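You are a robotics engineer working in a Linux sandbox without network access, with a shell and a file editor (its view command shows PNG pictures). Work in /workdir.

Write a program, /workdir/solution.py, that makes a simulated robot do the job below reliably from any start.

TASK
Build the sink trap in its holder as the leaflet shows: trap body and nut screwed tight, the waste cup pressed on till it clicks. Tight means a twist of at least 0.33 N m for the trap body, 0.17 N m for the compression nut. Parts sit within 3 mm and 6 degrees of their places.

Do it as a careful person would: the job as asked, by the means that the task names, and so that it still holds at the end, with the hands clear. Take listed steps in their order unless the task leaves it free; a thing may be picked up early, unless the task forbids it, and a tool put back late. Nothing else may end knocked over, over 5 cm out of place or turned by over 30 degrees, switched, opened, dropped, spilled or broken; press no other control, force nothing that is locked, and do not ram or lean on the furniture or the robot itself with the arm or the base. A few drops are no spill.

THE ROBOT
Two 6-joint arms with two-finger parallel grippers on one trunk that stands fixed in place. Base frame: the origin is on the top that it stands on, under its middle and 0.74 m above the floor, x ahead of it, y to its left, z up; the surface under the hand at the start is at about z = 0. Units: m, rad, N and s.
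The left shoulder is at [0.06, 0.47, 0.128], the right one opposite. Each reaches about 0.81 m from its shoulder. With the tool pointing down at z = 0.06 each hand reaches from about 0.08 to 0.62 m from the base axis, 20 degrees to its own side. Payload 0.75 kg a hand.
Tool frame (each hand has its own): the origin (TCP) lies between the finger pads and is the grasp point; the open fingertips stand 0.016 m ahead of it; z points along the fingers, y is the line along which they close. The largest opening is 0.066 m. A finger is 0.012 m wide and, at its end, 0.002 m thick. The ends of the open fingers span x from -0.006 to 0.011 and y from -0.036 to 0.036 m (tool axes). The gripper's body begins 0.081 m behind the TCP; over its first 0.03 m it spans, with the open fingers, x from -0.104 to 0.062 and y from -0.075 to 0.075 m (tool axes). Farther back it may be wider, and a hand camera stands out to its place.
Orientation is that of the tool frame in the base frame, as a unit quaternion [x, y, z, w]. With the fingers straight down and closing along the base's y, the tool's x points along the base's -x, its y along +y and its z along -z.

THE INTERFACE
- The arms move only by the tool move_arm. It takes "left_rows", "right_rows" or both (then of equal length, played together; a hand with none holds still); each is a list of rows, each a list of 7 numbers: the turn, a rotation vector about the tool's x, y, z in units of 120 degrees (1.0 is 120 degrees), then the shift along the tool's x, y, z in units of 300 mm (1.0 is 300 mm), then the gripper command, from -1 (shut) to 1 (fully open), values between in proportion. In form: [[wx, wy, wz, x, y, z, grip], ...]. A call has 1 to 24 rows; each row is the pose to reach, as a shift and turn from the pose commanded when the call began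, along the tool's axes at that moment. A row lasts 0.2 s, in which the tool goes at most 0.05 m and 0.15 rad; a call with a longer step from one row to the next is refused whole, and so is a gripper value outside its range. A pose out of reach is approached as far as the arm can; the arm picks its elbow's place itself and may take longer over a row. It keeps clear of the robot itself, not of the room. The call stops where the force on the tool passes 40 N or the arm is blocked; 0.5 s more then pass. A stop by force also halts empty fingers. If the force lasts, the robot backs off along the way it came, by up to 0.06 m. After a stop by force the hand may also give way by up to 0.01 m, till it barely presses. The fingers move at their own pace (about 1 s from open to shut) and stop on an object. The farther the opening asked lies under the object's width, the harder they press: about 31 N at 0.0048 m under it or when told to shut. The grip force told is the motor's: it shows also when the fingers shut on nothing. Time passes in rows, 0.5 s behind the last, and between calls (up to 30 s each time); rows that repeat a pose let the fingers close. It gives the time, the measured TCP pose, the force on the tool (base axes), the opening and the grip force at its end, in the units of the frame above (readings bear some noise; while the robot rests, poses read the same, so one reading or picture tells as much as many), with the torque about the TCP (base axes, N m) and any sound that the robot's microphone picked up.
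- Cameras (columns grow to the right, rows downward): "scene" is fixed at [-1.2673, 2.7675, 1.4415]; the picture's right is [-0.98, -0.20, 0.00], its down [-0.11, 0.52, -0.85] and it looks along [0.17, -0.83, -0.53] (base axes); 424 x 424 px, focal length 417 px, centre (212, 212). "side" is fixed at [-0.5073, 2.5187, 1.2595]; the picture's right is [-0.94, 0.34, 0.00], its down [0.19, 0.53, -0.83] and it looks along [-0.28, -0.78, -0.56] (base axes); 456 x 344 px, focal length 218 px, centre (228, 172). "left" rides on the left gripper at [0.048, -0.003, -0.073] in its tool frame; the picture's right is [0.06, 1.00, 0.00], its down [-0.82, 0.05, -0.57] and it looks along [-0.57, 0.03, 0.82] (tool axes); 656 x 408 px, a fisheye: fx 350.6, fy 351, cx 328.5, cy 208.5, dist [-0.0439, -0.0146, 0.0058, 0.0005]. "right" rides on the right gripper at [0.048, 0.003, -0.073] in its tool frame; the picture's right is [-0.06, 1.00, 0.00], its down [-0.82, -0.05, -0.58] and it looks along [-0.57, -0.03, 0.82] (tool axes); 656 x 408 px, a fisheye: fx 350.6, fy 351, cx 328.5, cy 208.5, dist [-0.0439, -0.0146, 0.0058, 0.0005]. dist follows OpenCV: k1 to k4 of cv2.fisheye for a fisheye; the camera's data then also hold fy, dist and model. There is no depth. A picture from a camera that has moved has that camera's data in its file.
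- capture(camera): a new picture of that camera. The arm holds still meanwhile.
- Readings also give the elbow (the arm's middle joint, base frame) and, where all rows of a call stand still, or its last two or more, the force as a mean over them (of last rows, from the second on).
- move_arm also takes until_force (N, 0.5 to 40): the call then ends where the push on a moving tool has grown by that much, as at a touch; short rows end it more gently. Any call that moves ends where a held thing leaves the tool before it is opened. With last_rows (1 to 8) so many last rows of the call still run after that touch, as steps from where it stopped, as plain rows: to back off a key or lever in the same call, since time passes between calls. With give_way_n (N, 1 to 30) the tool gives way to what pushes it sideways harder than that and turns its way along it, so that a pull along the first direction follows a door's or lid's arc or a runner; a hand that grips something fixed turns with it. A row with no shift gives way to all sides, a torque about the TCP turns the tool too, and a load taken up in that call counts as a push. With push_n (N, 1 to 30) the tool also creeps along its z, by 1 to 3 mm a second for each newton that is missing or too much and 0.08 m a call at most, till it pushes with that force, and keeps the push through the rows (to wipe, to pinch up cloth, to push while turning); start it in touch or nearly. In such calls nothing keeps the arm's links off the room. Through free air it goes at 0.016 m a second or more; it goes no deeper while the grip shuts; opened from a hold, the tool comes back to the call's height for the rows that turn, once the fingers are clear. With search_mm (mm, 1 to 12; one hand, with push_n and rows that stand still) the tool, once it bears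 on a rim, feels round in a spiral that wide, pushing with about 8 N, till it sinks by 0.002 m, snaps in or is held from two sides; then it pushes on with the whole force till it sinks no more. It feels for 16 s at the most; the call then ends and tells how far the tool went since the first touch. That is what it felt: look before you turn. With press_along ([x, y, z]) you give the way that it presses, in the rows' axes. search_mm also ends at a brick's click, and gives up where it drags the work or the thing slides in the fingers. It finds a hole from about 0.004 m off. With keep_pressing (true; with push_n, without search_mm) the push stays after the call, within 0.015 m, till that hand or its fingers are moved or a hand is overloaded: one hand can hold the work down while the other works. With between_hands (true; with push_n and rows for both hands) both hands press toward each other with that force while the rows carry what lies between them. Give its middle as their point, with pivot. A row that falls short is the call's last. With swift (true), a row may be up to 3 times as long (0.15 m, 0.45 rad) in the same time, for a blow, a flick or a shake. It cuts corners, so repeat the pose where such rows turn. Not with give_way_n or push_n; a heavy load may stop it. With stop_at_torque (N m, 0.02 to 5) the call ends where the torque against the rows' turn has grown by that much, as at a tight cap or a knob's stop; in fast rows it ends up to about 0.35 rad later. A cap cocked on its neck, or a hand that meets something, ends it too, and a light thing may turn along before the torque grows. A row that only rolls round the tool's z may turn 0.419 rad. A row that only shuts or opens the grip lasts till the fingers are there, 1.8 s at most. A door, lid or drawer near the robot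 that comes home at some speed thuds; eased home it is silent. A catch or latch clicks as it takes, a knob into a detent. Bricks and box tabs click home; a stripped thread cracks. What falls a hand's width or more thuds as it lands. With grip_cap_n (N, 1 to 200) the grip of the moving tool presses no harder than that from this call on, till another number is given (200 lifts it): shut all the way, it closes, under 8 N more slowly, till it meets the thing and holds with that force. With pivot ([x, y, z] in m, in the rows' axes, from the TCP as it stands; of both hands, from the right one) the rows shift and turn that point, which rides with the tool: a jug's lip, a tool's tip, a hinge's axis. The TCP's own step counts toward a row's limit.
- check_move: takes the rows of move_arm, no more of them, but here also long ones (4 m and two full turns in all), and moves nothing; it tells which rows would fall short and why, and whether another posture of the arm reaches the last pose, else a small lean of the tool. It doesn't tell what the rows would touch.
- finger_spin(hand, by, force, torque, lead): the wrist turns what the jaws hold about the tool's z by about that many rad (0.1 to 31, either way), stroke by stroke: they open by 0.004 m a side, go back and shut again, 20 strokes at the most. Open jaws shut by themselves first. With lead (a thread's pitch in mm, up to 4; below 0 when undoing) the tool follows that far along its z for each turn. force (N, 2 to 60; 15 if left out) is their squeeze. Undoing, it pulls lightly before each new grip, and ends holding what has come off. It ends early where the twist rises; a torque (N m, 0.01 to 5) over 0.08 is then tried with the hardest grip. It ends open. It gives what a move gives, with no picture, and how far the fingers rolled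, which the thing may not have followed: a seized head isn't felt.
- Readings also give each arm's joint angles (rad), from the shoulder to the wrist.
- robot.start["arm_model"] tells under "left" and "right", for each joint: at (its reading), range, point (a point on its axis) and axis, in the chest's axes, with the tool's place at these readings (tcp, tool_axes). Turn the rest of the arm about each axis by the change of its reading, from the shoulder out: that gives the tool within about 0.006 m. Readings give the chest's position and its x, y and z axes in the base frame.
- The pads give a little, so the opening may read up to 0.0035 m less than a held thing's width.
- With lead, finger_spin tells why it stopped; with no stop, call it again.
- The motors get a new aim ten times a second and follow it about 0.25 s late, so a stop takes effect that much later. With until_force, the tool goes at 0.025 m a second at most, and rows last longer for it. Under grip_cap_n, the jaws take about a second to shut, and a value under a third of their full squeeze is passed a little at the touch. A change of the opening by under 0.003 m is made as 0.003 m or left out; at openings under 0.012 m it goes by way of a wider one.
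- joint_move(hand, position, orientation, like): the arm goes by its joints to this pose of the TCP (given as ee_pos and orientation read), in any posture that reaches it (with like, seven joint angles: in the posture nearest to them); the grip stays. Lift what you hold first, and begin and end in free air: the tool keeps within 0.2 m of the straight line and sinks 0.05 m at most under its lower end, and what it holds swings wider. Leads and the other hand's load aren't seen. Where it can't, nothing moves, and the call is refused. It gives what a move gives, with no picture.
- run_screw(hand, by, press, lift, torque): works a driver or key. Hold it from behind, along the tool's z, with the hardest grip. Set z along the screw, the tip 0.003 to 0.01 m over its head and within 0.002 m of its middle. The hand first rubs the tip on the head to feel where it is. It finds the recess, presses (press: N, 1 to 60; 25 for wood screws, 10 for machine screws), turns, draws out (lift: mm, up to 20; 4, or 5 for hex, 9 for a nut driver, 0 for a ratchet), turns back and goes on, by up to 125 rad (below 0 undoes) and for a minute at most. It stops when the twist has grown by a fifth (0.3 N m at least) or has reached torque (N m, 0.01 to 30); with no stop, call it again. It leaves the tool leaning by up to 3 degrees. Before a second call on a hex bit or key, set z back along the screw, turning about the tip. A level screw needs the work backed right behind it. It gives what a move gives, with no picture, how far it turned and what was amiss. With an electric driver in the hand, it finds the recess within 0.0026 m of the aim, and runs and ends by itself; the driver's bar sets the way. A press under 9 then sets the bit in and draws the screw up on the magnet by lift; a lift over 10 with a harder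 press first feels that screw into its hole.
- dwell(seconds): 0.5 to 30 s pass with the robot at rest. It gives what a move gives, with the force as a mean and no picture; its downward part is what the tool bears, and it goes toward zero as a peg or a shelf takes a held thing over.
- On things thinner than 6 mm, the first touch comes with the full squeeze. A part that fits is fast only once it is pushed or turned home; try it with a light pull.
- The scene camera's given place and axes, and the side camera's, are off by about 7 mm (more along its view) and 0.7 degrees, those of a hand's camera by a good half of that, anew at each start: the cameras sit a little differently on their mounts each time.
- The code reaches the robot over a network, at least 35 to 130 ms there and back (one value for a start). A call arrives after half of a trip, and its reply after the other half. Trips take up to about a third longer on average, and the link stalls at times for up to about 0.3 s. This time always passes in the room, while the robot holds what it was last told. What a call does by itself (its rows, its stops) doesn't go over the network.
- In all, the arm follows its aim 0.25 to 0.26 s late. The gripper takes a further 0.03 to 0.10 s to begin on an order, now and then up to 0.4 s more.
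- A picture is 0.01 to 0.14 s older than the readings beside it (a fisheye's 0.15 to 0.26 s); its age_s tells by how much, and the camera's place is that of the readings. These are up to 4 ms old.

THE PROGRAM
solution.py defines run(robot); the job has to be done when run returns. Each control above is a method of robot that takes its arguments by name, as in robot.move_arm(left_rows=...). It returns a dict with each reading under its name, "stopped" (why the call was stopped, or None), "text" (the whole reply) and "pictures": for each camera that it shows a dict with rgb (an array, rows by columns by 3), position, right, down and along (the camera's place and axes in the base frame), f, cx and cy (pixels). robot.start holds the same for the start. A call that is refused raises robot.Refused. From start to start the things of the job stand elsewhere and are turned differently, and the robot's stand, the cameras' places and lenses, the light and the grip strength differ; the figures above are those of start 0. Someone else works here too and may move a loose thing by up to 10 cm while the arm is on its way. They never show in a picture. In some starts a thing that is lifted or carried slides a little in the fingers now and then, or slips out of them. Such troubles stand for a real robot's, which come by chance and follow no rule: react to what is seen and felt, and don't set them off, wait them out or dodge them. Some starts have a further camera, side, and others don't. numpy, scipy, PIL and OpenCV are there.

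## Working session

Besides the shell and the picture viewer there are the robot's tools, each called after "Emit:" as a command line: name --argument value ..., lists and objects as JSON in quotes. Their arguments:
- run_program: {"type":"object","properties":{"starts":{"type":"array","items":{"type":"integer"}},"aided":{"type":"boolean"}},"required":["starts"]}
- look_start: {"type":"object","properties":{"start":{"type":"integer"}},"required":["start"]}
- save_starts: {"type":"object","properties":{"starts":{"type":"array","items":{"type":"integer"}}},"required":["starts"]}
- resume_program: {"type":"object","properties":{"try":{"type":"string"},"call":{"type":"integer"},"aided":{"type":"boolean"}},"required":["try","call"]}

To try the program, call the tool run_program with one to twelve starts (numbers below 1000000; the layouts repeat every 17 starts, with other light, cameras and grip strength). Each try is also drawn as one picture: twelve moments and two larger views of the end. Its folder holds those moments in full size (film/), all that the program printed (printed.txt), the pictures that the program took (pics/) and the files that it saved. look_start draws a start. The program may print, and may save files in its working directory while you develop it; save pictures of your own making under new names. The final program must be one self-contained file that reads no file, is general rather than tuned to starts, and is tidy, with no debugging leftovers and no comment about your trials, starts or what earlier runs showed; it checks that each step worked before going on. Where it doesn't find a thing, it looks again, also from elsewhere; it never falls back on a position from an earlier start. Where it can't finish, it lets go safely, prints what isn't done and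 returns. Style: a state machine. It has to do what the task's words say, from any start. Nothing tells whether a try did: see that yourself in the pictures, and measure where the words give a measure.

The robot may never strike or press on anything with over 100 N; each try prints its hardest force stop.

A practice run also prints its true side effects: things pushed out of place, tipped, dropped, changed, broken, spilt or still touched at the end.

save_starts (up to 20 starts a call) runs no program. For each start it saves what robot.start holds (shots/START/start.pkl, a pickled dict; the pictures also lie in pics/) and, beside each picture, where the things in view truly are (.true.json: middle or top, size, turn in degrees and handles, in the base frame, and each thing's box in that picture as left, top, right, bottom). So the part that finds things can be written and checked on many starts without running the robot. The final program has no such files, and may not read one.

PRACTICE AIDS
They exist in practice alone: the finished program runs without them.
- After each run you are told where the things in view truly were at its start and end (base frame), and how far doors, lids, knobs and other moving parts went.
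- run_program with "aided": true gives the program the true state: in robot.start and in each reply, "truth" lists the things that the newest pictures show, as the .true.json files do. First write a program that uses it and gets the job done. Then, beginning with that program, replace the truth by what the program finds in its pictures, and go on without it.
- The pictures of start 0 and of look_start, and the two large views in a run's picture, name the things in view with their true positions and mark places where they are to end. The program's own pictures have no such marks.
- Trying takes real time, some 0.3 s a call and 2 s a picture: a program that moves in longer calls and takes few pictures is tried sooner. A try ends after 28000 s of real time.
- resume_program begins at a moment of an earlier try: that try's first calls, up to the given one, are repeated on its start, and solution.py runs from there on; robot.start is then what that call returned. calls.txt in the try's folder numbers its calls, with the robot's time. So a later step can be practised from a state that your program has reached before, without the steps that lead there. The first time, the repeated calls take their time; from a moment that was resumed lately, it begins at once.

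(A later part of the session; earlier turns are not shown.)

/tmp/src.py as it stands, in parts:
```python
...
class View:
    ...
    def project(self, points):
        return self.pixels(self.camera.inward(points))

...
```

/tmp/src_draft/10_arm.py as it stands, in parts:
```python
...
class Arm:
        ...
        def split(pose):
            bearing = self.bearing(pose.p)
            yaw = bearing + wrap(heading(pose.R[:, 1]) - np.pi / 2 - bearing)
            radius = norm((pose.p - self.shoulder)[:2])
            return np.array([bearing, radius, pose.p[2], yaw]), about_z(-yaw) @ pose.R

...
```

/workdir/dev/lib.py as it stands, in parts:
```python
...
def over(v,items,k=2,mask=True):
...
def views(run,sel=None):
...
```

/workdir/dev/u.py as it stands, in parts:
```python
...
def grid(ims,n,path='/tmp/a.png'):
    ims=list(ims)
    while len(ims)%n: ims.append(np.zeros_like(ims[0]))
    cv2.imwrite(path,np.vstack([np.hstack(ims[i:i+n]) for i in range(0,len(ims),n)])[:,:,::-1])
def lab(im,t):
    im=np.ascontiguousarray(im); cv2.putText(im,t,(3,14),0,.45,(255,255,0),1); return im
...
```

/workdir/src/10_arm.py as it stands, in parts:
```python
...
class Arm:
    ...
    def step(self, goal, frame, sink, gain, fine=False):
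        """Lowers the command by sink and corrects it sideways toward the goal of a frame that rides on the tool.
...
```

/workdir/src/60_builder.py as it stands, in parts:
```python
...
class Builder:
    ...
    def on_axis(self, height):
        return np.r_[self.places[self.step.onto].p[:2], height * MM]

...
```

```bash
cd /workdir && cat src/30_vision.py src/50_plan.py
```

```text
# ------------------------------------------------------------------ vision

TINTS = {
    "light": lambda r, g, b: np.minimum(r, b),
    "dark": lambda r, g, b: -(r + g + b) / 3,
    "red": lambda r, g, b: r - g,
    "green": lambda r, g, b: g - r,
    "blue": lambda r, g, b: b - r,
    "any": lambda r, g, b: np.dstack([r, g, b]),
}
TABLE_MIDDLE, TABLE_SPAN = np.array([0.3, 0.05, 0.0]), 0.55
FAINT = 3.0     # grey levels per pixel at which an edge counts by half


def sample(image, pixels, border=cv2.BORDER_CONSTANT):
    shape = pixels.shape[:-1] + image.shape[2:]
    if not pixels.size:
        return np.zeros(shape)
    spots = pixels.reshape(len(pixels), -1, 2).astype(np.float32)
    return cv2.remap(image, spots, None, cv2.INTER_LINEAR, borderMode=border).reshape(shape)


class View:
    """A hand camera's picture with the readings that go with it."""

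    def __init__(self, arm, picture, close_up=False):
        self.arm, self.picture, self.close_up = arm, picture, close_up
        self.reading = stated_camera(picture) * arm.stated_mount.inverse()
        self.joints, self.gap = arm.joints, arm.gap
        self.update()

    def camera_for(self, errors):
        return self.arm.true_pose(self.reading, self.joints, errors) * self.arm.mount_for(errors)

    def update(self):
        """Takes over the arm's latest calibration."""
        self.camera = self.camera_for(self.arm.errors)
        free = np.zeros(self.picture["rgb"].shape[:2], np.uint8)
        cv2.circle(free, (int(self.picture["cx"]), int(self.picture["cy"])), 340, 1, -1)
        for border in Fingers(self.gap).borders():
            cv2.fillPoly(free, [np.round(self.pixels(self.arm.mount.inward(border))).astype(np.int32)], 0)
        self.free = cv2.erode(free, np.ones((9, 9), np.uint8), borderValue=0)

    def from_hand(self):
        """The same view with the tool's frame in place of the base frame."""
        view = copy(self)
        view.camera = self.arm.mount
        return view

    def pixels(self, rays):
        lens = self.picture
        off_axis = np.hypot(rays[..., 0], rays[..., 1]) + 1e-12
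        angle = np.arctan2(off_axis, rays[..., 2])
        bent = angle * np.polyval(np.r_[lens["dist"][::-1], 1], np.minimum(angle, 1.4) ** 2)
        return (rays[..., :2] * (bent / off_axis)[..., None] * [lens["f"], lens["fy"]]
                + [lens["cx"] - 0.5, lens["cy"] - 0.5])

    def project(self, points):
        return self.pixels(self.camera.inward(points))

    def shows(self, points):
        return sample(self.free, self.project(points)) > 0

    def tinted(self, tint, window=...):
        return TINTS[tint](*cv2.split(self.picture["rgb"][window].astype(np.float32)))

    def slope(self, tint, pixels, normals, blur):
        """The tint's rise along the normals, in a blurred cut of the picture round the pixels."""
        size, spots, rim = self.free.shape[::-1], pixels.reshape(-1, 2), 3 * blur + 3
        low = np.clip(spots.min(axis=0, initial=max(size)) - rim, 0, np.subtract(size, 1)).astype(int)
        high = np.clip(spots.max(axis=0, initial=0) + rim, low + 1, size).astype(int)
        cut = cv2.GaussianBlur(self.tinted(tint, np.s_[low[1]:high[1], low[0]:high[0]]), (0, 0), blur)
        ahead, behind = (sample(cut, pixels - low + way * normals, cv2.BORDER_REPLICATE) for way in (1, -1))
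        return (ahead - behind) * (max(blur, 1) / 2)

    def fall(self, tint, pixels, normals, blur=0.8):
        """How steeply the tint falls along the normals.  In a close-up any edge may be a light part's."""
        fall = -self.slope(tint, pixels, normals, blur)
        if tint == "light" and self.close_up:
            return 0.2 * fall + 0.8 * norm(self.slope("any", pixels, normals, blur)) / np.sqrt(3)
        return fall

    def outline(self, shape, pose, screens=()):
        """The shape's edge points that neither fingers nor screens hide, and their normals in the picture."""
        points, along, out = shape.outline(pose.inward(self.camera.p))
        points, along, out = pose.outward(points), along @ pose.R.T, out @ pose.R.T
        seen = self.shows(points)
        for screen, place in screens:
            seen &= ~screen.hides(place.inward(points), place.inward(self.camera.p))
        points, along, out = points[seen], along[seen], out[seen]
        pixels = self.project(points)
        normals = unit(self.project(points + 1e-5 * along) - pixels) @ [[0, 1], [-1, 0]]
        outward = np.sum((self.project(points + 1e-5 * out) - pixels) * normals, axis=1)
        return points, normals * np.sign(outward)[:, None]

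    def match(self, tint, points, normals, reach):
        """For each point the offset (pixels) to the likeliest edge within reach, and a weight."""
        offsets = np.arange(-reach - 1, reach + 1.1, 0.5)
        spots = self.project(points)[:, None] + normals[:, None] * offsets[:, None]
        fall = self.fall(tint, spots, normals[:, None])
        before, here, after = fall[:, :-4], fall[:, 2:-2], fall[:, 4:]
        peaks = np.where((here >= fall[:, 1:-3]) & (here >= fall[:, 3:-1]), np.maximum(here, 0), 0)
        best = np.arange(len(points)), np.argmax(peaks * np.exp(-1.5 * (offsets[2:-2] / reach) ** 2), axis=1)
        fine = (after - before)[best] / np.maximum(4 * here - 2 * before - 2 * after, 1e-6)[best]
        return offsets[2:-2][best[1]] + np.clip(fine, -0.5, 0.5), peaks[best] ** 2 / (peaks[best] ** 2 + FAINT ** 2)


@dataclass
class Fit:
    pose: Pose
    support: float      # the share of the outline in sight that lies on an edge
    count: int          # points of the outline in sight


def doubt(across, up, tilt, yaw):
    """A spread for `fit`, from mm and degrees."""
    return np.r_[np.array([across, across, up]) * MM, np.array([tilt, tilt, yaw]) * DEG]


def fit(views, shape, pose, spread, reaches=(6, 4, 3, 2, 2), screens=()):
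    """Draws the shape's outline onto the edges in the views; spread is the doubt in the first pose."""
    start, support = pose, np.zeros(0)
    for reach in reaches:
        matrix = np.diag(1 / np.square(spread))
        pull = matrix @ start.twist_from(pose)
        support = np.zeros(0)
        for view in views:
            points, normals = view.outline(shape, pose, screens)
            offsets, weights = view.match(shape.tint, points, normals, reach)
            moved = view.project(points[:, None] + 1e-5 * np.eye(3)) - view.project(points)[:, None]
            slopes = np.sum(moved * normals[:, None], axis=2) / 1e-5
            slopes = np.c_[slopes, np.cross(points - pose.p, slopes)]
            weights = weights / (1 + (2.5 * offsets / reach) ** 2)
            matrix += (slopes.T * weights) @ slopes
            pull += (slopes.T * weights) @ offsets
            support = np.r_[support, weights]
        pose = pose.nudged(np.linalg.solve(matrix, pull))
    return Fit(pose, support.sum() / max(len(support), 1), len(support))


def contrast(views, shape, pose, blur, screens=()):
    """How well the shape's outline agrees with the views, from -1 to 1."""
    falls = np.zeros(1)
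    for view in views:
        points, normals = view.outline(shape, pose, screens)
        falls = np.r_[falls, view.fall(shape.tint, view.project(points), normals, blur)]
    return np.mean(falls / (abs(falls) + 2 * FAINT))


def best_turn(views, shape, pose, screens=()):
    """The pose turned about its axis to where the outline agrees best with the views."""
    poses = [pose * Pose(R=about_z(angle)) for angle in np.arange(0, shape.period, 6 * DEG)] or [pose]
    return max(poses, key=lambda turned: contrast(views, shape, turned, 1.5, screens))


def best_shift(views, shape, pose, shifts, blur, screens=()):
    """The pose shifted to where the outline agrees best with the views, and that agreement (-1 to 1)."""
    scores, count = np.zeros(len(shifts)), 1
    for view in views:
        points, normals = view.outline(shape, pose, screens)
        for batch in np.array_split(np.arange(len(shifts)), len(shifts) // 500 + 1):
            falls = view.fall(shape.tint, view.project(points + shifts[batch, None]), normals, blur)
            scores[batch] += np.sum(falls / (abs(falls) + 2 * FAINT), axis=1)
        count += len(points)
    return pose.shifted(shifts[np.argmax(scores)]), scores.max() / count


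def lattice(*spans, step):
    """Shifts that fill a box of the given half widths."""
    axes = [np.arange(-round(span / step), round(span / step) + 1) * step for span in spans]
    return np.stack(np.meshgrid(*axes), axis=-1).reshape(-1, len(spans))


def search(views, shape, centre, span, level, cell=1.25 * MM):
    """Maps how well the shape's marks agree with the views for each place of its foot round the centre."""
    coarse = int(span / cell / 4) + 1
    ticks = (np.arange(8 * coarse) - 4 * coarse + 0.5) * cell
    places = np.dstack(np.meshgrid(*map(np.float32, (centre[0] + ticks, centre[1] + ticks, [level]))))
    scores = np.zeros(places.shape[:2], np.float32)
    for height in {z for _, z in shape.marks}:
        plane = cv2.resize(places, (coarse, coarse), interpolation=cv2.INTER_AREA) + height * MM * UP
        field, total = np.zeros((2,) + scores.shape, np.float32), 0.3
        for view in views:
            nearness = np.minimum(0.3 / norm(plane - view.camera.p), 1) ** 4
            layers = cv2.resize(np.dstack([view.project(plane), nearness]).astype(np.float32), scores.shape)
            image = cv2.GaussianBlur(sample(view.tinted(shape.tint), layers[..., :2]), (0, 0), 0.6)
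            weight = sample(view.free, layers[..., :2]) * layers[..., 2]
            slope = np.array(np.gradient(image)[::-1])
            field += slope * (weight / (np.hypot(*slope) + 2 * FAINT))
            total = total + weight
        size = int(shape.radius / cell) + 3
        spokes = np.array(np.mgrid[-size:size + 1, -size:size + 1][::-1]) * cell
        distance = np.hypot(*spokes) + 1e-9
        kernel = 0
        for radius in (r * MM for r, z in shape.marks if z == height):
            band = np.exp(-((distance - abs(radius)) / cell) ** 2)
            kernel = kernel - np.sign(radius) * spokes / distance * band / band.sum()
        scores += sum(cv2.filter2D(layer / total, -1, weights, borderType=cv2.BORDER_CONSTANT)
                      for layer, weights in zip(field, kernel))
    return places.reshape(-1, 3), scores.ravel() / len(shape.marks)


def neighbours(shape, place, places):
    return [(other, spot) for other, spot in places.items() if other is not shape and apart(spot.p, place.p) < 0.13]


def vacant(spots, shape, places):
    """Which spots no other shape takes up."""
    return np.all([apart(spots, place.p) > 0.03 for other, place in places.items() if other is not shape], axis=0)


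def find(views, shape, centre, span, places, levels=None):
    """The best fit of the upright shape within span of the centre, or None."""
    fits = []
    for level in levels or shape.levels:
        spots, scores = search(views, shape, centre, span + shape.radius, level * MM)
        scores *= vacant(spots, shape, places)
        for _ in range(2):
            pose = Pose(spots[np.argmax(scores)])
            if scores.max() > 0.15:
                near = [view for view in views if norm(view.camera.p - pose.p) < 0.38]
                screens = neighbours(shape, pose, places)
                pose = best_turn(near, shape, pose, screens)
                fits.append(fit(near, shape, pose, doubt(3, 3, 0.01, 5 if shape.period else 0.01), screens=screens))
            scores *= apart(spots, pose.p) > 0.02
    best = max(fits, key=lambda found: found.support, default=None)
    return best if best and best.support > 0.35 and best.count > 40 else None


def seek(views, shape, pose, across, up, tilt=0.01, screens=()):
    """The best fit of the shape within so many mm of the pose."""
    shifts = lattice(across * MM, across * MM, up * MM, step=MM)
    pose, _ = best_shift(views, shape, pose, shifts, 1.5, screens)
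    return fit(views, shape, pose, doubt(2, min(up, 2) + 0.01, tilt, 3 if shape.period else 0.01), screens=screens)


def find_in_hand(view, shape, expected):
    """The best fit in the tool's frame of a part that may have slid or swung between the pads."""
    view, pad = view.from_hand(), Pose([0, 0, 0.012])
    shifts = lattice(9 * MM, 0, 9 * MM, step=0.7 * MM) + 5 * MM * UP
    guesses = [best_shift([view], shape, pad * Pose(R=about_y(angle)) * pad.inverse() * expected, shifts, 2)
               for angle in np.arange(-24, 25, 4) * DEG]
    starts = [expected] + [pose for pose, _ in sorted(guesses, key=lambda guess: -guess[1])[:3]]
    return max((fit([view], shape, pose, doubt(3, 3, 5, 5), (8, 5, 3, 2, 2)) for pose in starts),
               key=lambda found: found.support)


# ---------------------------------------------------------------- planning

@dataclass
class Step:
    """One picture of the leaflet.  Lengths are in mm; heights are those of the part's foot over the table."""

    shape: Shape
    onto: Shape         # the part whose rim it has to meet
    entry: float        # the height at which it meets that rim
    rest: float         # the height to which it sinks by its weight
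    seat: float         # the height at which it ends
    width: float        # between the fingers
    tips: float         # the fingertips over its foot
    squeeze: float      # N
    wall: float = 0     # the radius at which a ring is pinched
    torque: float = 0   # N m, if it is screwed
    ledge: tuple = ()   # where the fingertips press or turn it home: their gap, and their height over its foot
    press: float = 12   # N, the most with which they bear down then

    @property
    def opening(self):
        return min(WIDEST, (self.width + 12) * MM)


STEPS = [
    Step(BOWL, HOLDER, entry=39, rest=25, seat=25, width=58, tips=27, squeeze=25),
    Step(CATCHER, BOWL, entry=87, rest=41, seat=41, width=13, tips=47, squeeze=20),
    Step(BOWL_SEAL, BOWL, entry=87, rest=71, seat=71, width=4, tips=1, squeeze=15, wall=26.3, ledge=(51, 5)),
    Step(BODY, BOWL, entry=87, rest=82, seat=76, width=41, tips=55, squeeze=25, ledge=(58, 8), press=15,
         torque=0.47),
    Step(PIPE, BODY, entry=144, rest=114, seat=114, width=32, tips=45, squeeze=20),
    Step(PIPE_SEAL, PIPE, entry=187, rest=144, seat=144, width=4, tips=2, squeeze=15, wall=18.4, ledge=(35, 8)),
    Step(THRUST_RING, PIPE, entry=187, rest=152, seat=152, width=4, tips=1, squeeze=15, wall=18.4, ledge=(35, 5)),
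    Step(NUT, PIPE, entry=187, rest=140, seat=134, width=52, tips=7, squeeze=25, ledge=(52, 9), torque=0.28),
    Step(CUP, PIPE, entry=187, rest=174, seat=171, width=58, tips=19, squeeze=25, ledge=(28, 21), press=36),
    Step(STRAINER, CUP, entry=210, rest=192, seat=192, width=13, tips=20, squeeze=20),
]
SURVEY = [(0.27, 0.28, 0, -15), (0.30, 0.40, -60, -15), (0.30, 0.24, 70, -20), (0.24, 0.24, 100, -15),
          (0.28, 0.25, -90, 0), (0.22, 0.10, -20, -10)]     # x, y, yaw and lean of the left hand
HOVER = 0.02        # how far over a rim a part or the fingertips wait for a last look


def tips_at(point, yaw, lean, aside=0.0):
    """The hand's pose with the lowest edge of its fingertips at the point, or so far aside of it."""
    axes = hand_axes(yaw, lean)
    return Pose(point - axes @ [(2 + 8 * np.sin(lean)) * MM, aside, 16 * MM], axes)


def clearance(pose, opening, places, but=None, load=np.zeros((0, 3))):
    """The distance of the hand and its load from the parts, the mast and the ground beyond the parts.

    That ground is kept clear of for the leaflet and whatever else stands there.
    """
    hand = pose.outward(HAND_POINTS)
    fingers = FINGER_POINTS + np.sign(FINGER_POINTS) * [0, opening / 2, 0]
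    points = np.vstack([hand, pose.outward(fingers), pose.outward(load)])
    feet = np.array([place.p for place in places.values()] + [[0.33, -0.3, 0]])
    x, y, z = points.T
    gaps = [hand[:, 2] - 0.008,
            np.maximum(feet[:, 0].max() + 0.07 + 0.35 * z - x, z - 0.28),
            np.maximum(y - feet[:, 1].min() + 0.07, z - 0.085),
            np.hypot(x - 0.03, y) - 0.06]
    for shape, place in places.items():
        if shape is not but:
            gaps.append(np.maximum(apart(points, place.p) - shape.radius, z - place.p[2] - shape.height))
    return np.concatenate(gaps).min()


def survey_poses(arm):
    poses = (Pose([x, arm.side * y, 0.2], hand_axes(arm.side * yaw * DEG, lean * DEG)) for x, y, yaw, lean in SURVEY)
    return list(filter(arm.reaches, poses))


def plan_view(arm, point, distance, swing, places):
    """A free pose that has the point in view, from as near that distance and side as can be, or None."""
    options = sorted((abs(lean - 15) + abs(more) + 500 * farther, lean, swing + more, distance + farther)
                     for lean in range(-30, 50, 5) for more in np.sign(swing) * np.array([0, 25, 50, 75, -20, -45])
                     for farther in (0, 0.04, 0.08, 0.14))
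    poses = (arm.aimed_at(point, far, arm.bearing(point) + angle * DEG, lean * DEG) for _, lean, angle, far in options)
    return next((pose for pose in poses if arm.reaches(pose, 0.003) and clearance(pose, WIDEST, places) > 0.02), None)


def plan_grasp(arms, step, places):
    """The arm and the grasp with which the part can be both picked up and set, leaning as little as can be."""
    point = places[step.shape].p + step.tips * MM * UP
    above = np.r_[places[step.onto].p[:2], (step.entry + step.tips) * MM + HOVER + 0.01]
    options = []
    for arm in (arm for arm in arms if arm.side * point[1] > -0.1):
        for lean, aside in product(np.arange(0, 51, 5) * DEG, {step.wall * MM, -step.wall * MM}):
            if not arm.reaches(tips_at(above, arm.bearing(above), lean, aside), 0.003):
                continue
            for swing in np.arange(-135, 136, 15) * DEG:
                grasp = tips_at(point, arm.bearing(point) + swing, lean, aside)
                room = min(clearance(grasp, step.opening, places, step.shape), arm.leeway(grasp) + 0.015)
                if room > 0 and arm.reaches(grasp, 0.01) and arm.reaches(grasp.raised(LAST_DROP)):
                    across_rest = abs(grasp.R[0, 1]) ** 4 if step.wall else 0
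                    options.append((lean + 0.1 * abs(swing) + 40 * max(0.025 - room, 0) + across_rest, arm, grasp))
    if not options:
        raise Setback("no free grasp is in reach")
    return min(options, key=lambda option: option[0])[1:]


def plan_stroke(arms, point, places, sweeps, yaw=None):
    """The arm, its pose with the fingertips astride the point, and the widest sweep by which it can roll from there.

    Where a yaw is given, the fingers close across it.
    """
    loose = {shape: place for shape, place in places.items() if shape is HOLDER or apart(place.p, point) > 0.02}
    options = []
    for arm in arms:
        bearing = arm.bearing(point)
        upright = next(arm.leanings(Pose(point + FINGERTIPS + LAST_DROP * UP, hand_axes(bearing, 0))), None)
        for sweep in np.array(sweeps if upright else []) * DEG:
            rolls = np.arange(-90, 91, 30) * DEG - sweep / 2 if yaw is None else wrap(bearing - yaw + np.r_[0, np.pi])
            for roll in rolls:
                poses = [upright * Pose(R=about_z(roll + angle)) for angle in np.linspace(0, sweep, 9)]
                room = min(clearance(pose.raised(-LAST_DROP), WIDEST, loose) for pose in poses)
                if room > -0.015 and all(map(arm.reaches, poses)):
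                    cost = norm(point - arm.shoulder) - 20 * upright.tilt - 0.3 * sweep + 0.1 * abs(roll + sweep / 2)
                    options.append((cost - 100 * min(room, 0), arm, poses[0].raised(-LAST_DROP), sweep))
    if not options:
        raise Setback("the trap is out of reach")
    return min(options, key=lambda option: option[0])[1:]
```

```bash
cd /workdir && cat src/40_calib.py; cat mk.py; cat e.sh c.sh s.sh; ls dev; cat dev/hooks.py 2>/dev/null | head -150
```

```text
# ------------------------------------------------------------- calibration

def calibrate_mount(arm, views):
    """Finds the camera's place on the hand from the fingers, which stay sharp in the mean of all views."""
    view = views[0].from_hand()
    view.picture = dict(view.picture, rgb=sum(other.picture["rgb"] / len(views) for other in views))
    view.free = np.ones_like(view.free)
    fingers = Fingers(view.gap)
    pose, _ = best_shift([view], fingers, Pose(), lattice(*[12 * MM] * 3, step=MM), blur=3)
    found = fit([view], fingers, pose, doubt(5, 5, 0.5, 0.5), reaches=(8, 6, 4, 3, 2, 2))
    arm.seen_mount = found.pose.inverse() * arm.mount
    arm.errors[12:] = 0
    for other in views:
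        other.update()
    return found


def rough_sightings(views):
    """Each view's best match for each shape, where several views roughly agree on its place."""
    sightings, places = [], {}
    for shape in (HOLDER, PIPE_SEAL, THRUST_RING, CATCHER, BOWL_SEAL, STRAINER, CUP, BOWL):
        hits = []
        for view in views:
            ahead = view.camera.p + 0.2 * view.camera.R[:, 2]
            spots, scores = search([view], shape, ahead, 0.22, shape.levels[0] * MM, cell=1.7 * MM)
            scores *= vacant(spots, shape, places)
            hits.append((view, spots[np.argmax(scores)], scores.max()))
        _, spots, scores = map(np.array, zip(*hits))
        near = norm(spots[:, None] - spots) < 0.05
        agreed = near[np.argmax(near @ scores ** 4)]
        agreed &= scores > 0.6 * scores[agreed].max()
        places[shape] = Pose(spots[agreed].mean(axis=0))
        sightings += [(view, shape, view.project(spot + shape.crown))
                      for (view, spot, _), kept in zip(hits, agreed) if kept]
    return sightings, places


def fine_sightings(views, places, reaches):
    sightings = []
    for view in views:
        for shape, place in places.items():
            crown = place.outward(shape.crown)
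            if norm(crown - view.camera.p) < 0.42 and view.shows(crown[None])[0]:
                found = fit([view], shape, place, doubt(5, 1, 0.01, 0.01), reaches, neighbours(shape, place, places))
                if found.support > 0.45 and found.count > 50:
                    sightings.append((view, shape, view.project(found.pose.outward(shape.crown))))
    return sightings


def adjust(arms, sightings, places, scatter):
    """Solves for the arms' errors and the shapes' places; returns the sightings' misses in pixels."""
    shapes = list(places)
    by_view = {}
    for view, shape, pixel in sightings:
        by_view.setdefault(view, []).append(np.r_[shapes.index(shape), pixel])
    by_view = {view: np.array(rows) for view, rows in by_view.items()}
    crowns = np.array([shape.crown for shape in shapes])
    levels = np.array([np.mean(shape.levels) for shape in shapes]) * MM
    slack = np.array([np.std(shape.levels) + 0.3 for shape in shapes]) * MM

    def unpack(values):
        errors, feet = np.split(values, [len(arms) * len(Arm.SPREAD)])
        return dict(zip(arms, errors.reshape(len(arms), -1) * Arm.SPREAD)), feet.reshape(-1, 3) * 0.01

    def misses(values):
        errors, feet = unpack(values)
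        return np.vstack([view.pixels(view.camera_for(errors[view.arm]).inward((feet + crowns)[rows[:, 0].astype(int)]))
                          - rows[:, 1:] for view, rows in by_view.items()])

    def residuals(values):
        miss = misses(values) / scatter
        size = norm(miss)[:, None] / 2 + 1e-9
        return np.r_[(miss * np.sqrt(np.log1p(size ** 2)) / size).ravel(),
                     values[:-3 * len(shapes)], (unpack(values)[1][:, 2] - levels) / slack, (values - first) / 100]

    first = np.concatenate([arm.errors / Arm.SPREAD for arm in arms] + [places[shape].p / 0.01 for shape in shapes])
    best = least_squares(residuals, first, ftol=1e-3, max_nfev=12).x
    errors, feet = unpack(best)
    for arm in arms:
        arm.errors = errors[arm]
    for shape, foot in zip(shapes, feet):
        places[shape] = Pose(foot, places[shape].R)
    return norm(misses(best))


def calibrate(arms, views):
    """Calibrates the arms on the views; returns the places of the shapes that they show."""
    for arm in arms:
        calibrate_mount(arm, [view for view in views if view.arm is arm])
    sightings, places = rough_sightings(views)
    for scatter, reaches in ((3, (8, 5, 3, 2)), (1, (3, 2, 2)), (0.4, None)):
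        misses = adjust(arms, sightings, places, scatter)
        for view in views:
            view.update()
        if scatter == 1:
            for shape in SHAPES:
                centre, span = (places[shape].p, 0.06) if shape in places else (TABLE_MIDDLE, TABLE_SPAN)
                found = find(views, shape, centre, span, places)
                tr(shape.name, found and '%.2f'%found.support, end='; ')
                if found:
                    places[shape] = found.pose
        if reaches:
            sightings = fine_sightings(views, places, reaches)
    tr(len(misses), np.percentile(misses, [50, 80, 100]))
    return places
#!/usr/bin/env python3
# usage: mk.py [from=RUN:tag] [stop=tag] [exp=file] [loud=1] | final
import sys,glob,re
o=dict(a.split('=') if '=' in a else (a,1) for a in sys.argv[1:])
src=''.join(open(f).read() for f in sorted(glob.glob('/workdir/src/*.py')))
if 'final' not in o:
    res=None
    if 'from' in o:
        r,t=o['from'].split(':')
        if t.isdigit():
            import pickle
            d=glob.glob(f'/workdir/runs/{r}*/')[0]; f=open(d+'views.pkl','rb')
            while (v:=pickle.load(f))['n']!=int(t): pass
            pickle.dump(dict(v,state=o.get('state')),open(f'/workdir/dev/ck_{r}_{t}.pkl','wb'))
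        c=[f'/workdir/dev/ck_{r}_{t}.pkl'] if t.isdigit() else sorted(glob.glob(f'/workdir/runs/{r}*/ck/*_{t}.pkl')+glob.glob(f'/workdir/runs/{r}*/ck/{t}.pkl'),key=lambda p:int(p.split('/')[-1].split('_')[0])); res=c[0]; print('resume',res)
    B=src[src.index('class Builder'):]
    states=sorted(set(n for n in re.findall(r'"(\w+)"',B) if f'    def {n}(self):' in B))
    src+=f"\nRESUME={res!r}; STOP={o.get('stop')!r}; STATES={states}; QUIET={'loud' not in o}\n"+open('/workdir/dev/hooks.py').read()
    if 'exp' in o: src+=open(o['exp']).read()
else:
    src=''.join(l for l in src.splitlines(True) if not l.strip().startswith('tr('))
compile(src,'s','exec'); open('/workdir/solution.py','w').write(src)
#!/bin/bash
# e.sh RUN : only the unusual events
python3 - "$@" <<'P'
import sys,glob,re
for f in sorted(glob.glob(f'/workdir/runs/{sys.argv[1]}*/trace.txt')):
    out=[]; tag=''; last=''
    for l in open(f):
        l=l.strip(); m=re.match(r'== (\d+)(\w+) call (\d+)',l)
        if m: tag=m[1]+m[2][:4]+m[3]; end=m[2]; continue
        w=l.replace('[',' ').replace(']',' ').split()
        if not w or w[0] in('s','view','straddle','hard','tighten','turned') or l.startswith('trap holder ') or 'torque grew' in l or 'snap' in l: continue
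        x=[float(t) for t in w[1:] if re.fullmatch(r'-?[\d.]+(e.\d+)?',t)]
        if w[0]=='held' and x[1]>.33 and max(map(abs,x[2:5]))<3 and max(map(abs,x[5:7]))<8: continue
        if w[0]=='locate' and x[0]>.48 and max(map(abs,x[2:5]))<3: continue
        if w[0]=='pick' and x[1]>.45 and max(map(abs,x[3:6]))<2: continue
        if w[0]=='target' and (x[1]<=25 or x[0]>.4 and max(map(abs,x[2:5]))<1.8): continue
        if w[0]=='miss' and max(map(abs,x[:2]))<2 and x[2]<2.5: continue
        if w[0]=='inspect' and x[0]>.48 and max(map(abs,x[2:4]))<2.5: continue
        if w[0]=='stroke' and max(map(abs,x[:2]))<3 and abs(x[2])<4: continue
        if w[0]=='press' and x[0]<3.5: continue
        l=re.sub(r'\[[^\]]*\]',lambda m:'['+' '.join('%g'%round(float(x),1) for x in m[0][1:-1].split())+']' if re.fullmatch(r'[-\d\. e\[\]+]+',m[0]) else m[0],l)
        out.append((f'<{tag}> ' if tag!=last else '')+re.sub(r'\b0\.','.',l).replace('; the commanded pose is now the measured one','').replace(' move_arm:','')[:130]); last=tag
    print('#####',f.split('/')[-2],tag,' '.join(out)[:int(sys.argv[2]) if len(sys.argv)>2 else 1000])
P
#!/bin/bash
# c.sh RUN [regex of steps] : compact trace
python3 - "$@" <<'P'
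import sys,glob,re
pat=sys.argv[2] if len(sys.argv)>2 else '.'
drop=sys.argv[3] if len(sys.argv)>3 else 'zzz'
for f in sorted(glob.glob(f'/workdir/runs/{sys.argv[1]}*/trace.txt')):
    print('\n#####',f.split('/')[-2],end=''); cur=None; L=[l.strip() for l in open(f)]
    for i,l in enumerate(L):
        if l.startswith(('s ','view ')): continue
        m=re.match(r'== (\d+)(\w+) call (\d+)',l)
        if m:
            if m[1]!=cur and re.fullmatch(pat,m[1]): print(f'\n[{m[1]}]',end='')
            cur=m[1]; l=f'{m[2][:3].upper()}{m[3]}'
        if l.startswith('tighten'): w=l.split(); l=w[3]
        if l.startswith('held'):
            w=l.replace('[',' ').replace(']',' ').split(); t=[float(x) for x in w[3:9]]
            if max(map(abs,t[:3]))<1.7 and max(map(abs,t[3:5]))<3: l='h'+w[2].lstrip('0')
        if cur and re.fullmatch(pat,cur) and not re.match(drop,l):
            l=re.sub(r'\[[^\]]*\]',lambda m:'['+' '.join('%g'%round(float(x),1) for x in m[0][1:-1].split())+']' if re.fullmatch(r'[-\d\. e\[\]+]+',m[0]) else m[0],l)
            print(' '+re.sub(r'\b0\.','.',l)[:200].replace('; the commanded pose is now the measured one',''),end='')
print()
P
#!/bin/bash
# s.sh RUNDIR from to : step lines between calls
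awk -v a=$2 -v b=$3 '{n=($1=="s"||$1=="view")?$2:($1=="=="?$4:n)} n>=a&&n<=b&&$1!="tighten"' /workdir/runs/$1/trace.txt | sed 's/  */ /g; s/\[ /[/g; s/ \]/]/g; s/\b0\././g' | cut -c1-${4:-150}
ba.py
base0.py
c1.py
c2.py
c3.py
c4.py
ck_016_206.pkl
ck_016_269.pkl
crop.py
e1.py
e2.py
e3.py
e4.py
e5.py
e6.py
ed.py
f1.py
f2.py
g1.py
hooks.py
k0.py
lib.py
p1.py
poses2.pkl
q.py
ref.py
show.py
survey_run.py
t1.py
t2.py
t3.py
t4.py
tv.py
u.py
v1.py
x1.py
z1.py

# ======== dev hooks
import pickle,os,sys,traceback
np.set_printoptions(precision=2,suppress=True,linewidth=200)
_BY={s.name:s for s in SHAPES}
def _enc(x):
    if isinstance(x,Pose): return ('#P',x.p,x.R)
    if isinstance(x,Shape): return ('#S',x.name)
    if isinstance(x,Arm): return ('#A',x.name)
    if isinstance(x,dict): return ('#D',[(_enc(k),_enc(v)) for k,v in x.items()])
    if isinstance(x,(list,tuple)): return ('#L',[_enc(v) for v in x])
    if isinstance(x,View): return None
    return x
def _dec(x,A):
    if not isinstance(x,tuple): return x
    return {'#P':lambda:Pose(x[1],x[2]),'#S':lambda:_BY[x[1]],'#A':lambda:A[x[1]],'#D':lambda:{_dec(k,A):_dec(v,A) for k,v in x[1]},'#L':lambda:[_dec(v,A) for v in x[1]]}[x[0]]()
_TR=open('trace.txt','w'); _print=print
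def tr(*a,**k): _print(*a,file=_TR,flush=True,**k)
def print(*a,**k):
    tr(*a,**k)
    if not QUIET: _print(*a,**k)
class _Proxy:
    def __init__(s,r,n,start): s.r=r; s.n=n; s.start=start; s.truth=None; s.clock=0
    def __getattr__(s,k):
        f=getattr(s.r,k)
        if k=='Refused': return f
        def g(**kw):
            s.n+=1; rep=f(**kw); s.clock=rep.get('clock',s.clock)
            if k=='capture': s.truth=rep.get('truth')
            else:
                extra=[l for l in rep['text'].split('\n') if not l.startswith(('left_','right_','left joints','right joints','clock','chest','hardest','stops so'))]
                if extra: tr('   #%d %s:'%(s.n,k),' | '.join(extra)[:600])
            rep.pop('truth',None)
            return rep
        return g
def run(robot):
    ck=pickle.load(open(RESUME,'rb')) if RESUME else None
    start=ck['start'] if ck else {k:v for k,v in robot.start.items() if k!='pictures'}
    if not ck: start['pictures']={h:{k:v for k,v in robot.start['pictures'][h].items() if k!='rgb'} for h in('left','right')}
    rb=_Proxy(robot,ck['n'] if ck else 0,start); B=Builder(rb); A={a.name:a for a in B.arms}; tag=['']
    os.makedirs('ck',exist_ok=True); VF=open('views.pkl','wb')
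    def dump(): return dict(n=rb.n,start=start,B={k:_enc(v) for k,v in B.__dict__.items() if k!='robot' and not callable(v)},A={h:{k:_enc(v) for k,v in a.__dict__.items() if k!='robot'} for h,a in A.items()})
    if ck:
        for k,v in ck['B'].items(): setattr(B,k,_dec(v,A))
        for h in A:
            for k,v in ck['A'][h].items(): setattr(A[h],k,_dec(v,A))
    look,step=Arm.look,Arm.step
    def look2(a,*r,**k):
        v=look(a,*r,**k); pickle.dump(dict(dump(),tag=tag[0],arm=a.name,pic=v.picture,truth=rb.truth,close=v.close_up),VF); VF.flush()
        if rb.truth and B.done<len(STEPS) and B.places:
            tr('   view',rb.n,[(t['name'][-6:],t['centre'][:2],t['foot_top_z'],t['tilt'],t.get('yaw')) for t in rb.truth if t['name'] in(B.step.shape.name,B.step.onto.name)])
        else: tr('   view',rb.n)
        return v
    def step2(a,goal,frame,*r,**k):
        e=step(a,goal,frame,*r,**k); tr('      s',rb.n,(e/MM).round(1),((a.pose*frame).twist_from(goal)[3:]/DEG).round(1),a.read('wrist_force')); return e
    Arm.look,Arm.step=look2,step2
    play=Arm.play; MF=open('moves.pkl','wb')
    def play2(a,c,**k):
        r=play(a,c,**k); pickle.dump(dict(n=rb.n,t=rb.clock,tag=tag[0],arm=a.name,rows=len(c),qc=a.backward(a.command),q=a.backward(a.reading),qj=a.joints,p=a.pose.p,F=a.read('wrist_force'),T=a.read('wrist_torque'),gap=a.gap,drag=a.drag),MF); MF.flush(); return r
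    Arm.play=play2
    class Stop(BaseException): pass
    def wrapst(name):
        f=getattr(B,name)
        def g():
            tag[0]=f'{B.done}{name}'; tr(f'== {tag[0]} call {rb.n} t {rb.clock}')
            pickle.dump(dict(dump(),state=name),open(f'ck/{rb.n}_{tag[0]}.pkl','wb'))
            if tag[0]==STOP or name==STOP: raise Stop()
            return f()
        g.__name__=name; setattr(B,name,g)
    for name in STATES: wrapst(name)
    try:
        if 'experiment' in globals(): experiment(B,rb)
        elif ck: B.run(ck['state'])
        else: B.run()
    except Stop: pass
    except Exception: _print(traceback.format_exc()[-400:]); tr(traceback.format_exc())
    _print('END',tag[0],rb.n)
```

```bash
cd /workdir && cat dev/crop.py dev/show.py dev/lib.py; ./c.sh 029_start15 '5' ; ./c.sh 029_start0 '5'; ./c.sh 029_start6 '5'; ./c.sh 029_start4 '2'
```

```text
# crop.py RUN tags... : crops round the current part
from lib import *
ims=[]; a=sys.argv[2:]; o=dict(x.split('=') for x in a if '=' in x); k=float(o.get('k',1.5)); h=int(o.get('h',165))
for v in views(sys.argv[1],[int(x) if x.isdigit() else x for x in a])[:int(o.get('n',18))]:
    B=v.B; P=dict(B.places)
    if B.held: P[B.step.shape]=v.arm.pose*B.held
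    c=np.clip(v.project(P.get(B.step.shape,B.goal).outward(B.step.shape.crown)),0,[655,407]); c=(c*k).astype(int)
    im=np.pad(over(v,[] if 'raw' in a else list(P.items()),k,mask=False),((h,h),(h,h),(0,0)))[c[1]:c[1]+2*h,c[0]:c[0]+2*h][::-1,::-1]
    ims.append(lab(im,f'{v.run[9:]}: {v.n} {v.tag}'))
grid(ims,min(len(ims),1990//(2*h)))
# show.py RUN n|tag ... [raw] [k=..] [c=cols] [full]
from lib import *
a=sys.argv[2:]; o=dict(x.split('=') for x in a if '=' in x); k=float(o.get('k',1))
sel=[int(x) if x.isdigit() else x for x in a]
for x in a:
    if '-' in x: sel+=list(range(int(x.split('-')[0]),int(x.split('-')[1])+1))
ims=[]
for v in views(sys.argv[1],sel):
    P=dict(v.B.places)
    if v.B.held is not None and v.B.done<len(STEPS) and v.arm.opening<.01: P[v.B.step.shape]=v.arm.pose*v.B.held
    im=over(v,[] if 'raw' in a else list(P.items()),k,mask=False)[::-1,::-1]
    if 'full' not in a: im=im[:,int(130*k):int(526*k)]
    ims.append(lab(im,f'{v.n} {v.tag}'))
grid(ims,int(o.get('c',min(len(ims),1990//ims[0].shape[1]))))
import glob,time
from u import *
exec(compile(''.join(open(f).read() for f in sorted(glob.glob('/workdir/src/*.py'))),'src','exec'))
open('/tmp/src.py','w').write(''.join(open(f).read() for f in sorted(glob.glob('/workdir/src/*.py'))))
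class Rb:
    def __init__(s,st): s.start=st
BY={s.name:s for s in SHAPES}
def tfoot(t):
    o=np.r_[t['centre'][:2],t['foot_top_z'][0]]
    if t['name']=='trap body': o=o-about_z(np.radians(t['yaw']))@[.01,0,0]
    return Pose(o,about_z(t['yaw']*DEG))
def survey(path):
    st,L=pickle.load(open(path,'rb')); rb=Rb(st); A={h:Arm(rb,h) for h in('left','right')}; V=[]
    for tag,h,rep,p,tr in L:
        A[h].reply=rep; V.append(View(A[h],p))
    return A,V
def over(v,items,k=2,mask=True):
    im=cv2.resize(v.picture['rgb'].astype(np.uint8),None,fx=k,fy=k,interpolation=cv2.INTER_CUBIC)
    if mask:
        cs,_=cv2.findContours(cv2.resize(v.free,None,fx=k,fy=k),cv2.RETR_LIST,cv2.CHAIN_APPROX_NONE); cv2.drawContours(im,cs,-1,(0,255,255))
    for sh,po in items:
        P,N=v.outline(sh,po,[i for i in items if i[0] is not sh and hasattr(i[0],'hides')])
        o,w=v.match(sh.tint,P,N,2); w=w/(1+(1.25*o)**2)
        for u,ww in zip(v.project(P),w): cv2.circle(im,tuple(np.round((u+.5)*k-.5).astype(int).tolist()),1 if k>1 else 0,(0,255,0) if ww>.5 else (255,0,255),-1)
    return im
SURV=sorted(glob.glob('/workdir/runs/00[89]_*/log.pkl'))
def _dec(x,A):
    if not isinstance(x,tuple): return x
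    return {'#P':lambda:Pose(x[1],x[2]),'#S':lambda:BY[x[1]],'#A':lambda:A[x[1]],'#D':lambda:{_dec(k,A):_dec(v,A) for k,v in x[1]},'#L':lambda:[_dec(v,A) for v in x[1]]}[x[0]]()
def restore(ck):
    B=Builder(Rb(ck['start'])); A={a.name:a for a in B.arms}
    for k,v in ck['B'].items():
        try: setattr(B,k,_dec(v,A))
        except AttributeError: pass
    for h in A:
        for k,v in ck['A'][h].items(): setattr(A[h],k,_dec(v,A))
    return B,A
def views(run,sel=None):
    out=[]
    for path in sorted(glob.glob(f'/workdir/runs/{run}*/views.pkl')):
        f=open(path,'rb')
        while 1:
            try: d=pickle.load(f)
            except EOFError: break
            if sel and not (sel(d) if callable(sel) else d['n'] in sel or d['tag'] in sel): continue
            B,A=restore(d); v=View(A[d['arm']],d['pic'],d.get('close',False)); v.B=B; v.n=d['n']; v.tag=d['tag']; v.run=path.split('/')[-2]; v.T={t['name']:t for t in d['truth'] or []}; out.append(v)
    return out
def moves(run):
    f=open(glob.glob(f'/workdir/runs/{run}*/moves.pkl')[0],'rb'); L=[]
    while 1:
        try: L.append(pickle.load(f))
        except EOFError: break
    return {k:np.array([d[k] for d in L]) for k in L[0]}

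##### 029_start15
[5] LOC490 locate .7 180 [.3 -0 -.9 0 -0 -0] 0 PIC494 pick right lean 25 .63 90 [.5 -.2 0] held .0039 .65 [.1 -.1 -.4 -3.5 -4 .8] CAR513 ALI515 h.73 target .7 68 [-.3 -.3 -.4] CEN516 h.66 target .48 37 [-.1 -.2 -.2] miss [-.6 .3 -.6] 2 REL533 INS544 inspect .07 72 [4.3 3.3 3.5] .9 44 PRE548 straddle left 3 0 1 press 38.2 [.2 1.2 37.8] [8.8 -10.8 12.6] INS565 inspect .08 94 [2.2 -.6 13.2] 1.3 44 PRE569 straddle left 3 0 1 press 37.6 [.1 .3 37.2] [6.1 -6.5 16.4] INS585 inspect .11 103 [1.6 -.8 13.8] 1.8 44 SEA589 search None search None GIV616 Not done: pipe seal, thrust ring, compression nut, waste cup, strainer basket

##### 029_start0
[5] LOC543 locate .69 180 [.3 .2 -.8 0 -0 0] 0 PIC547 pick right lean 25 .66 90 [-.2 -.1 0] h.75 CAR565 ALI567 h.7 target .56 58 [.1 -.2 -.1] CEN568 h.67 target .51 41 [-.3 .2 -0] miss [.4 .2 5.7] 1 h.68 target .65 33 [.8 -.4 .4] miss [-1.1 .4 -1.5] 1 h.66 target .49 38 [1.5 -.3 .9] miss [.7 -.7 .7] 1 h.67 target .49 34 [.9 -.6 .1] miss [.3 .1 -.3] 0 REL606 INS610 inspect .11 92 [4.4 -.7 .1] 1.2 39 PRE614 straddle left 0 0 -4 press 25.2 [-1.5 -.8 23.9] [5.1 -9.8 14] INS641 inspect .05 97 [-1.4 -2.5 8.8] .2 39 PRE645 straddle left 0 0 -4 press 33.4 [-3.1 -.1 21.1] [2.1 -5.7 15.7] INS676 inspect .14 87 [-0 -4 9.5] 2.8 39 SEA680 search None search None GIV707 Not done: pipe seal, thrust ring, compression nut, waste cup, strainer basket

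##### 029_start6
[5] LOC476 locate .72 181 [-0 .1 -.6 0 -0 0] 0 PIC480 pick right lean 20 .74 92 [-.1 .2 0] h.77 CAR500 ALI502 h.69 target .67 71 [.1 .2 .1] CEN503 h.66 target .57 35 [.1 -0 0] miss [.6 -.3 -.5] 1 REL519 INS531 inspect .05 76 [-3.6 4 5.9] .3 47 PRE535 straddle left 0 0 0 press 32.6 [-2 2 20] [1.8 -1.6 3.9] INS562 inspect .09 113 [.3 -.1 13.3] 1.4 47 PRE566 straddle left 0 0 0 press 15.6 [-.3 -1.8 14.6] [2.6 -4.5 14.2] INS594 inspect .13 113 [-1.2 .8 13.9] .9 47 SEA598 search None search None GIV625 Not done: pipe seal, thrust ring, compression nut, waste cup, strainer basket

##### 029_start4
[2] LOC189 locate .63 261 [0 -.6 -.4 -0 -0 0] 0 PIC193 pick left lean 0 .77 119 [-.6 -.2 0] h.81 CAR211 ALI213 h.69 target .64 107 [-.6 -.2 -.2] CEN214 h.78 target .66 99 [-.4 -.3 -0] miss [-.5 .3 .7] 1 REL228 INS239 inspect .37 203 [-.5 -.4 10.3] .6 -52 PRE243 straddle left 0 0 0 press 7.2 [.7 -1 7.2] [1.5 -3.8 13] INS267 inspect .49 197 [-.1 -1.3 4.9] 10.8 -52 PRE271 straddle left 0 0 0 press 6.6 [1.1 -.2 6] [-.1 2.1 12.7] INS299 inspect .79 198 [-.1 -.7 5.9] 14.3 -51 bowl seal, inspect: it is not home REC303 INS305 inspect .86 199 [-.1 -.7 5.8] 14.2 -51 bowl seal, inspect: it is not home REC309 INS311 inspect .78 204 [-.1 -.9 5.7] 14.2 -51 bowl seal, inspect: it is not home REC315 INS317 inspect .78 198 [-.3 -.8 5.7] 14.1 -51 bowl seal, inspect: it is not home REC321 INS323 inspect .82 199 [-.2 -.7 5.9] 14.1 -51 bowl seal, inspect: it is not home REC327 INS329 inspect .8 202 [-.1 -.8 5.8] 14.4 -51 bowl seal, inspect: it is not home REC333 INS335 inspect .83 198 [-.2 -.8 5.8] 14.2 -51 bowl seal, inspect: it is not home REC339 INS341 inspect .84 198 [-.1 -1.1 5.7] 14.4 -51 bowl seal, inspect: it is not home REC345 INS347 inspect .77 204 [-.2 -.6 6.2] 13.9 -51 bowl seal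, inspect: it is not home REC351 INS353 inspect .79 200 [-.1 -.9 5.6] 14.2 -51 bowl seal, inspect: it is not home GIV357 Not done: bowl seal, trap body, inlet pipe, pipe seal, thrust ring, compression nut, waste cup, strainer basket
```

```bash
cd /workdir/dev && cat > cr2.py <<'E'
# cr2.py RUN tags : crops round the top of the target
from lib import *
ims=[]; a=sys.argv[2:]; o=dict(x.split('=') for x in a if '=' in x); k=float(o.get('k',2)); h=int(o.get('h',140))
for run in sys.argv[1].split(','):
  for v in views(run,[int(x) if x.isdigit() else x for x in a])[int(o.get('s',0)):int(o.get('n',7))]:
    B=v.B; P=dict(B.places)
    if B.held: P[B.step.shape]=v.arm.pose*B.held
    c=np.clip(v.project(B.on_axis(B.step.entry-float(o.get('d',10)))),0,[655,407]); c=(c*k).astype(int)
    im=np.pad(over(v,[] if 'raw' in a else list(P.items()),k,mask=False),((h,h),(h,h),(0,0)))[c[1]:c[1]+2*h,c[0]:c[0]+2*h][::-1,::-1]
    t=v.T.get(B.step.shape.name)
    ims.append(lab(im,f'{v.run[9:]}: {v.n} {v.tag[:4]} '+(f"{t['foot_top_z'][0]*1000:.0f}-{t['foot_top_z'][1]*1000:.0f} {t['tilt']}" if t else '')))
grid(ims,min(len(ims),1990//(2*h)))
E
python3 cr2.py 029_start15,029_start6 5centre 5inspect raw && cp /tmp/a.png /tmp/b.png && python3 cr2.py 029_start4 2centre 2inspect raw k=1.6
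```

```text
(no output)
```

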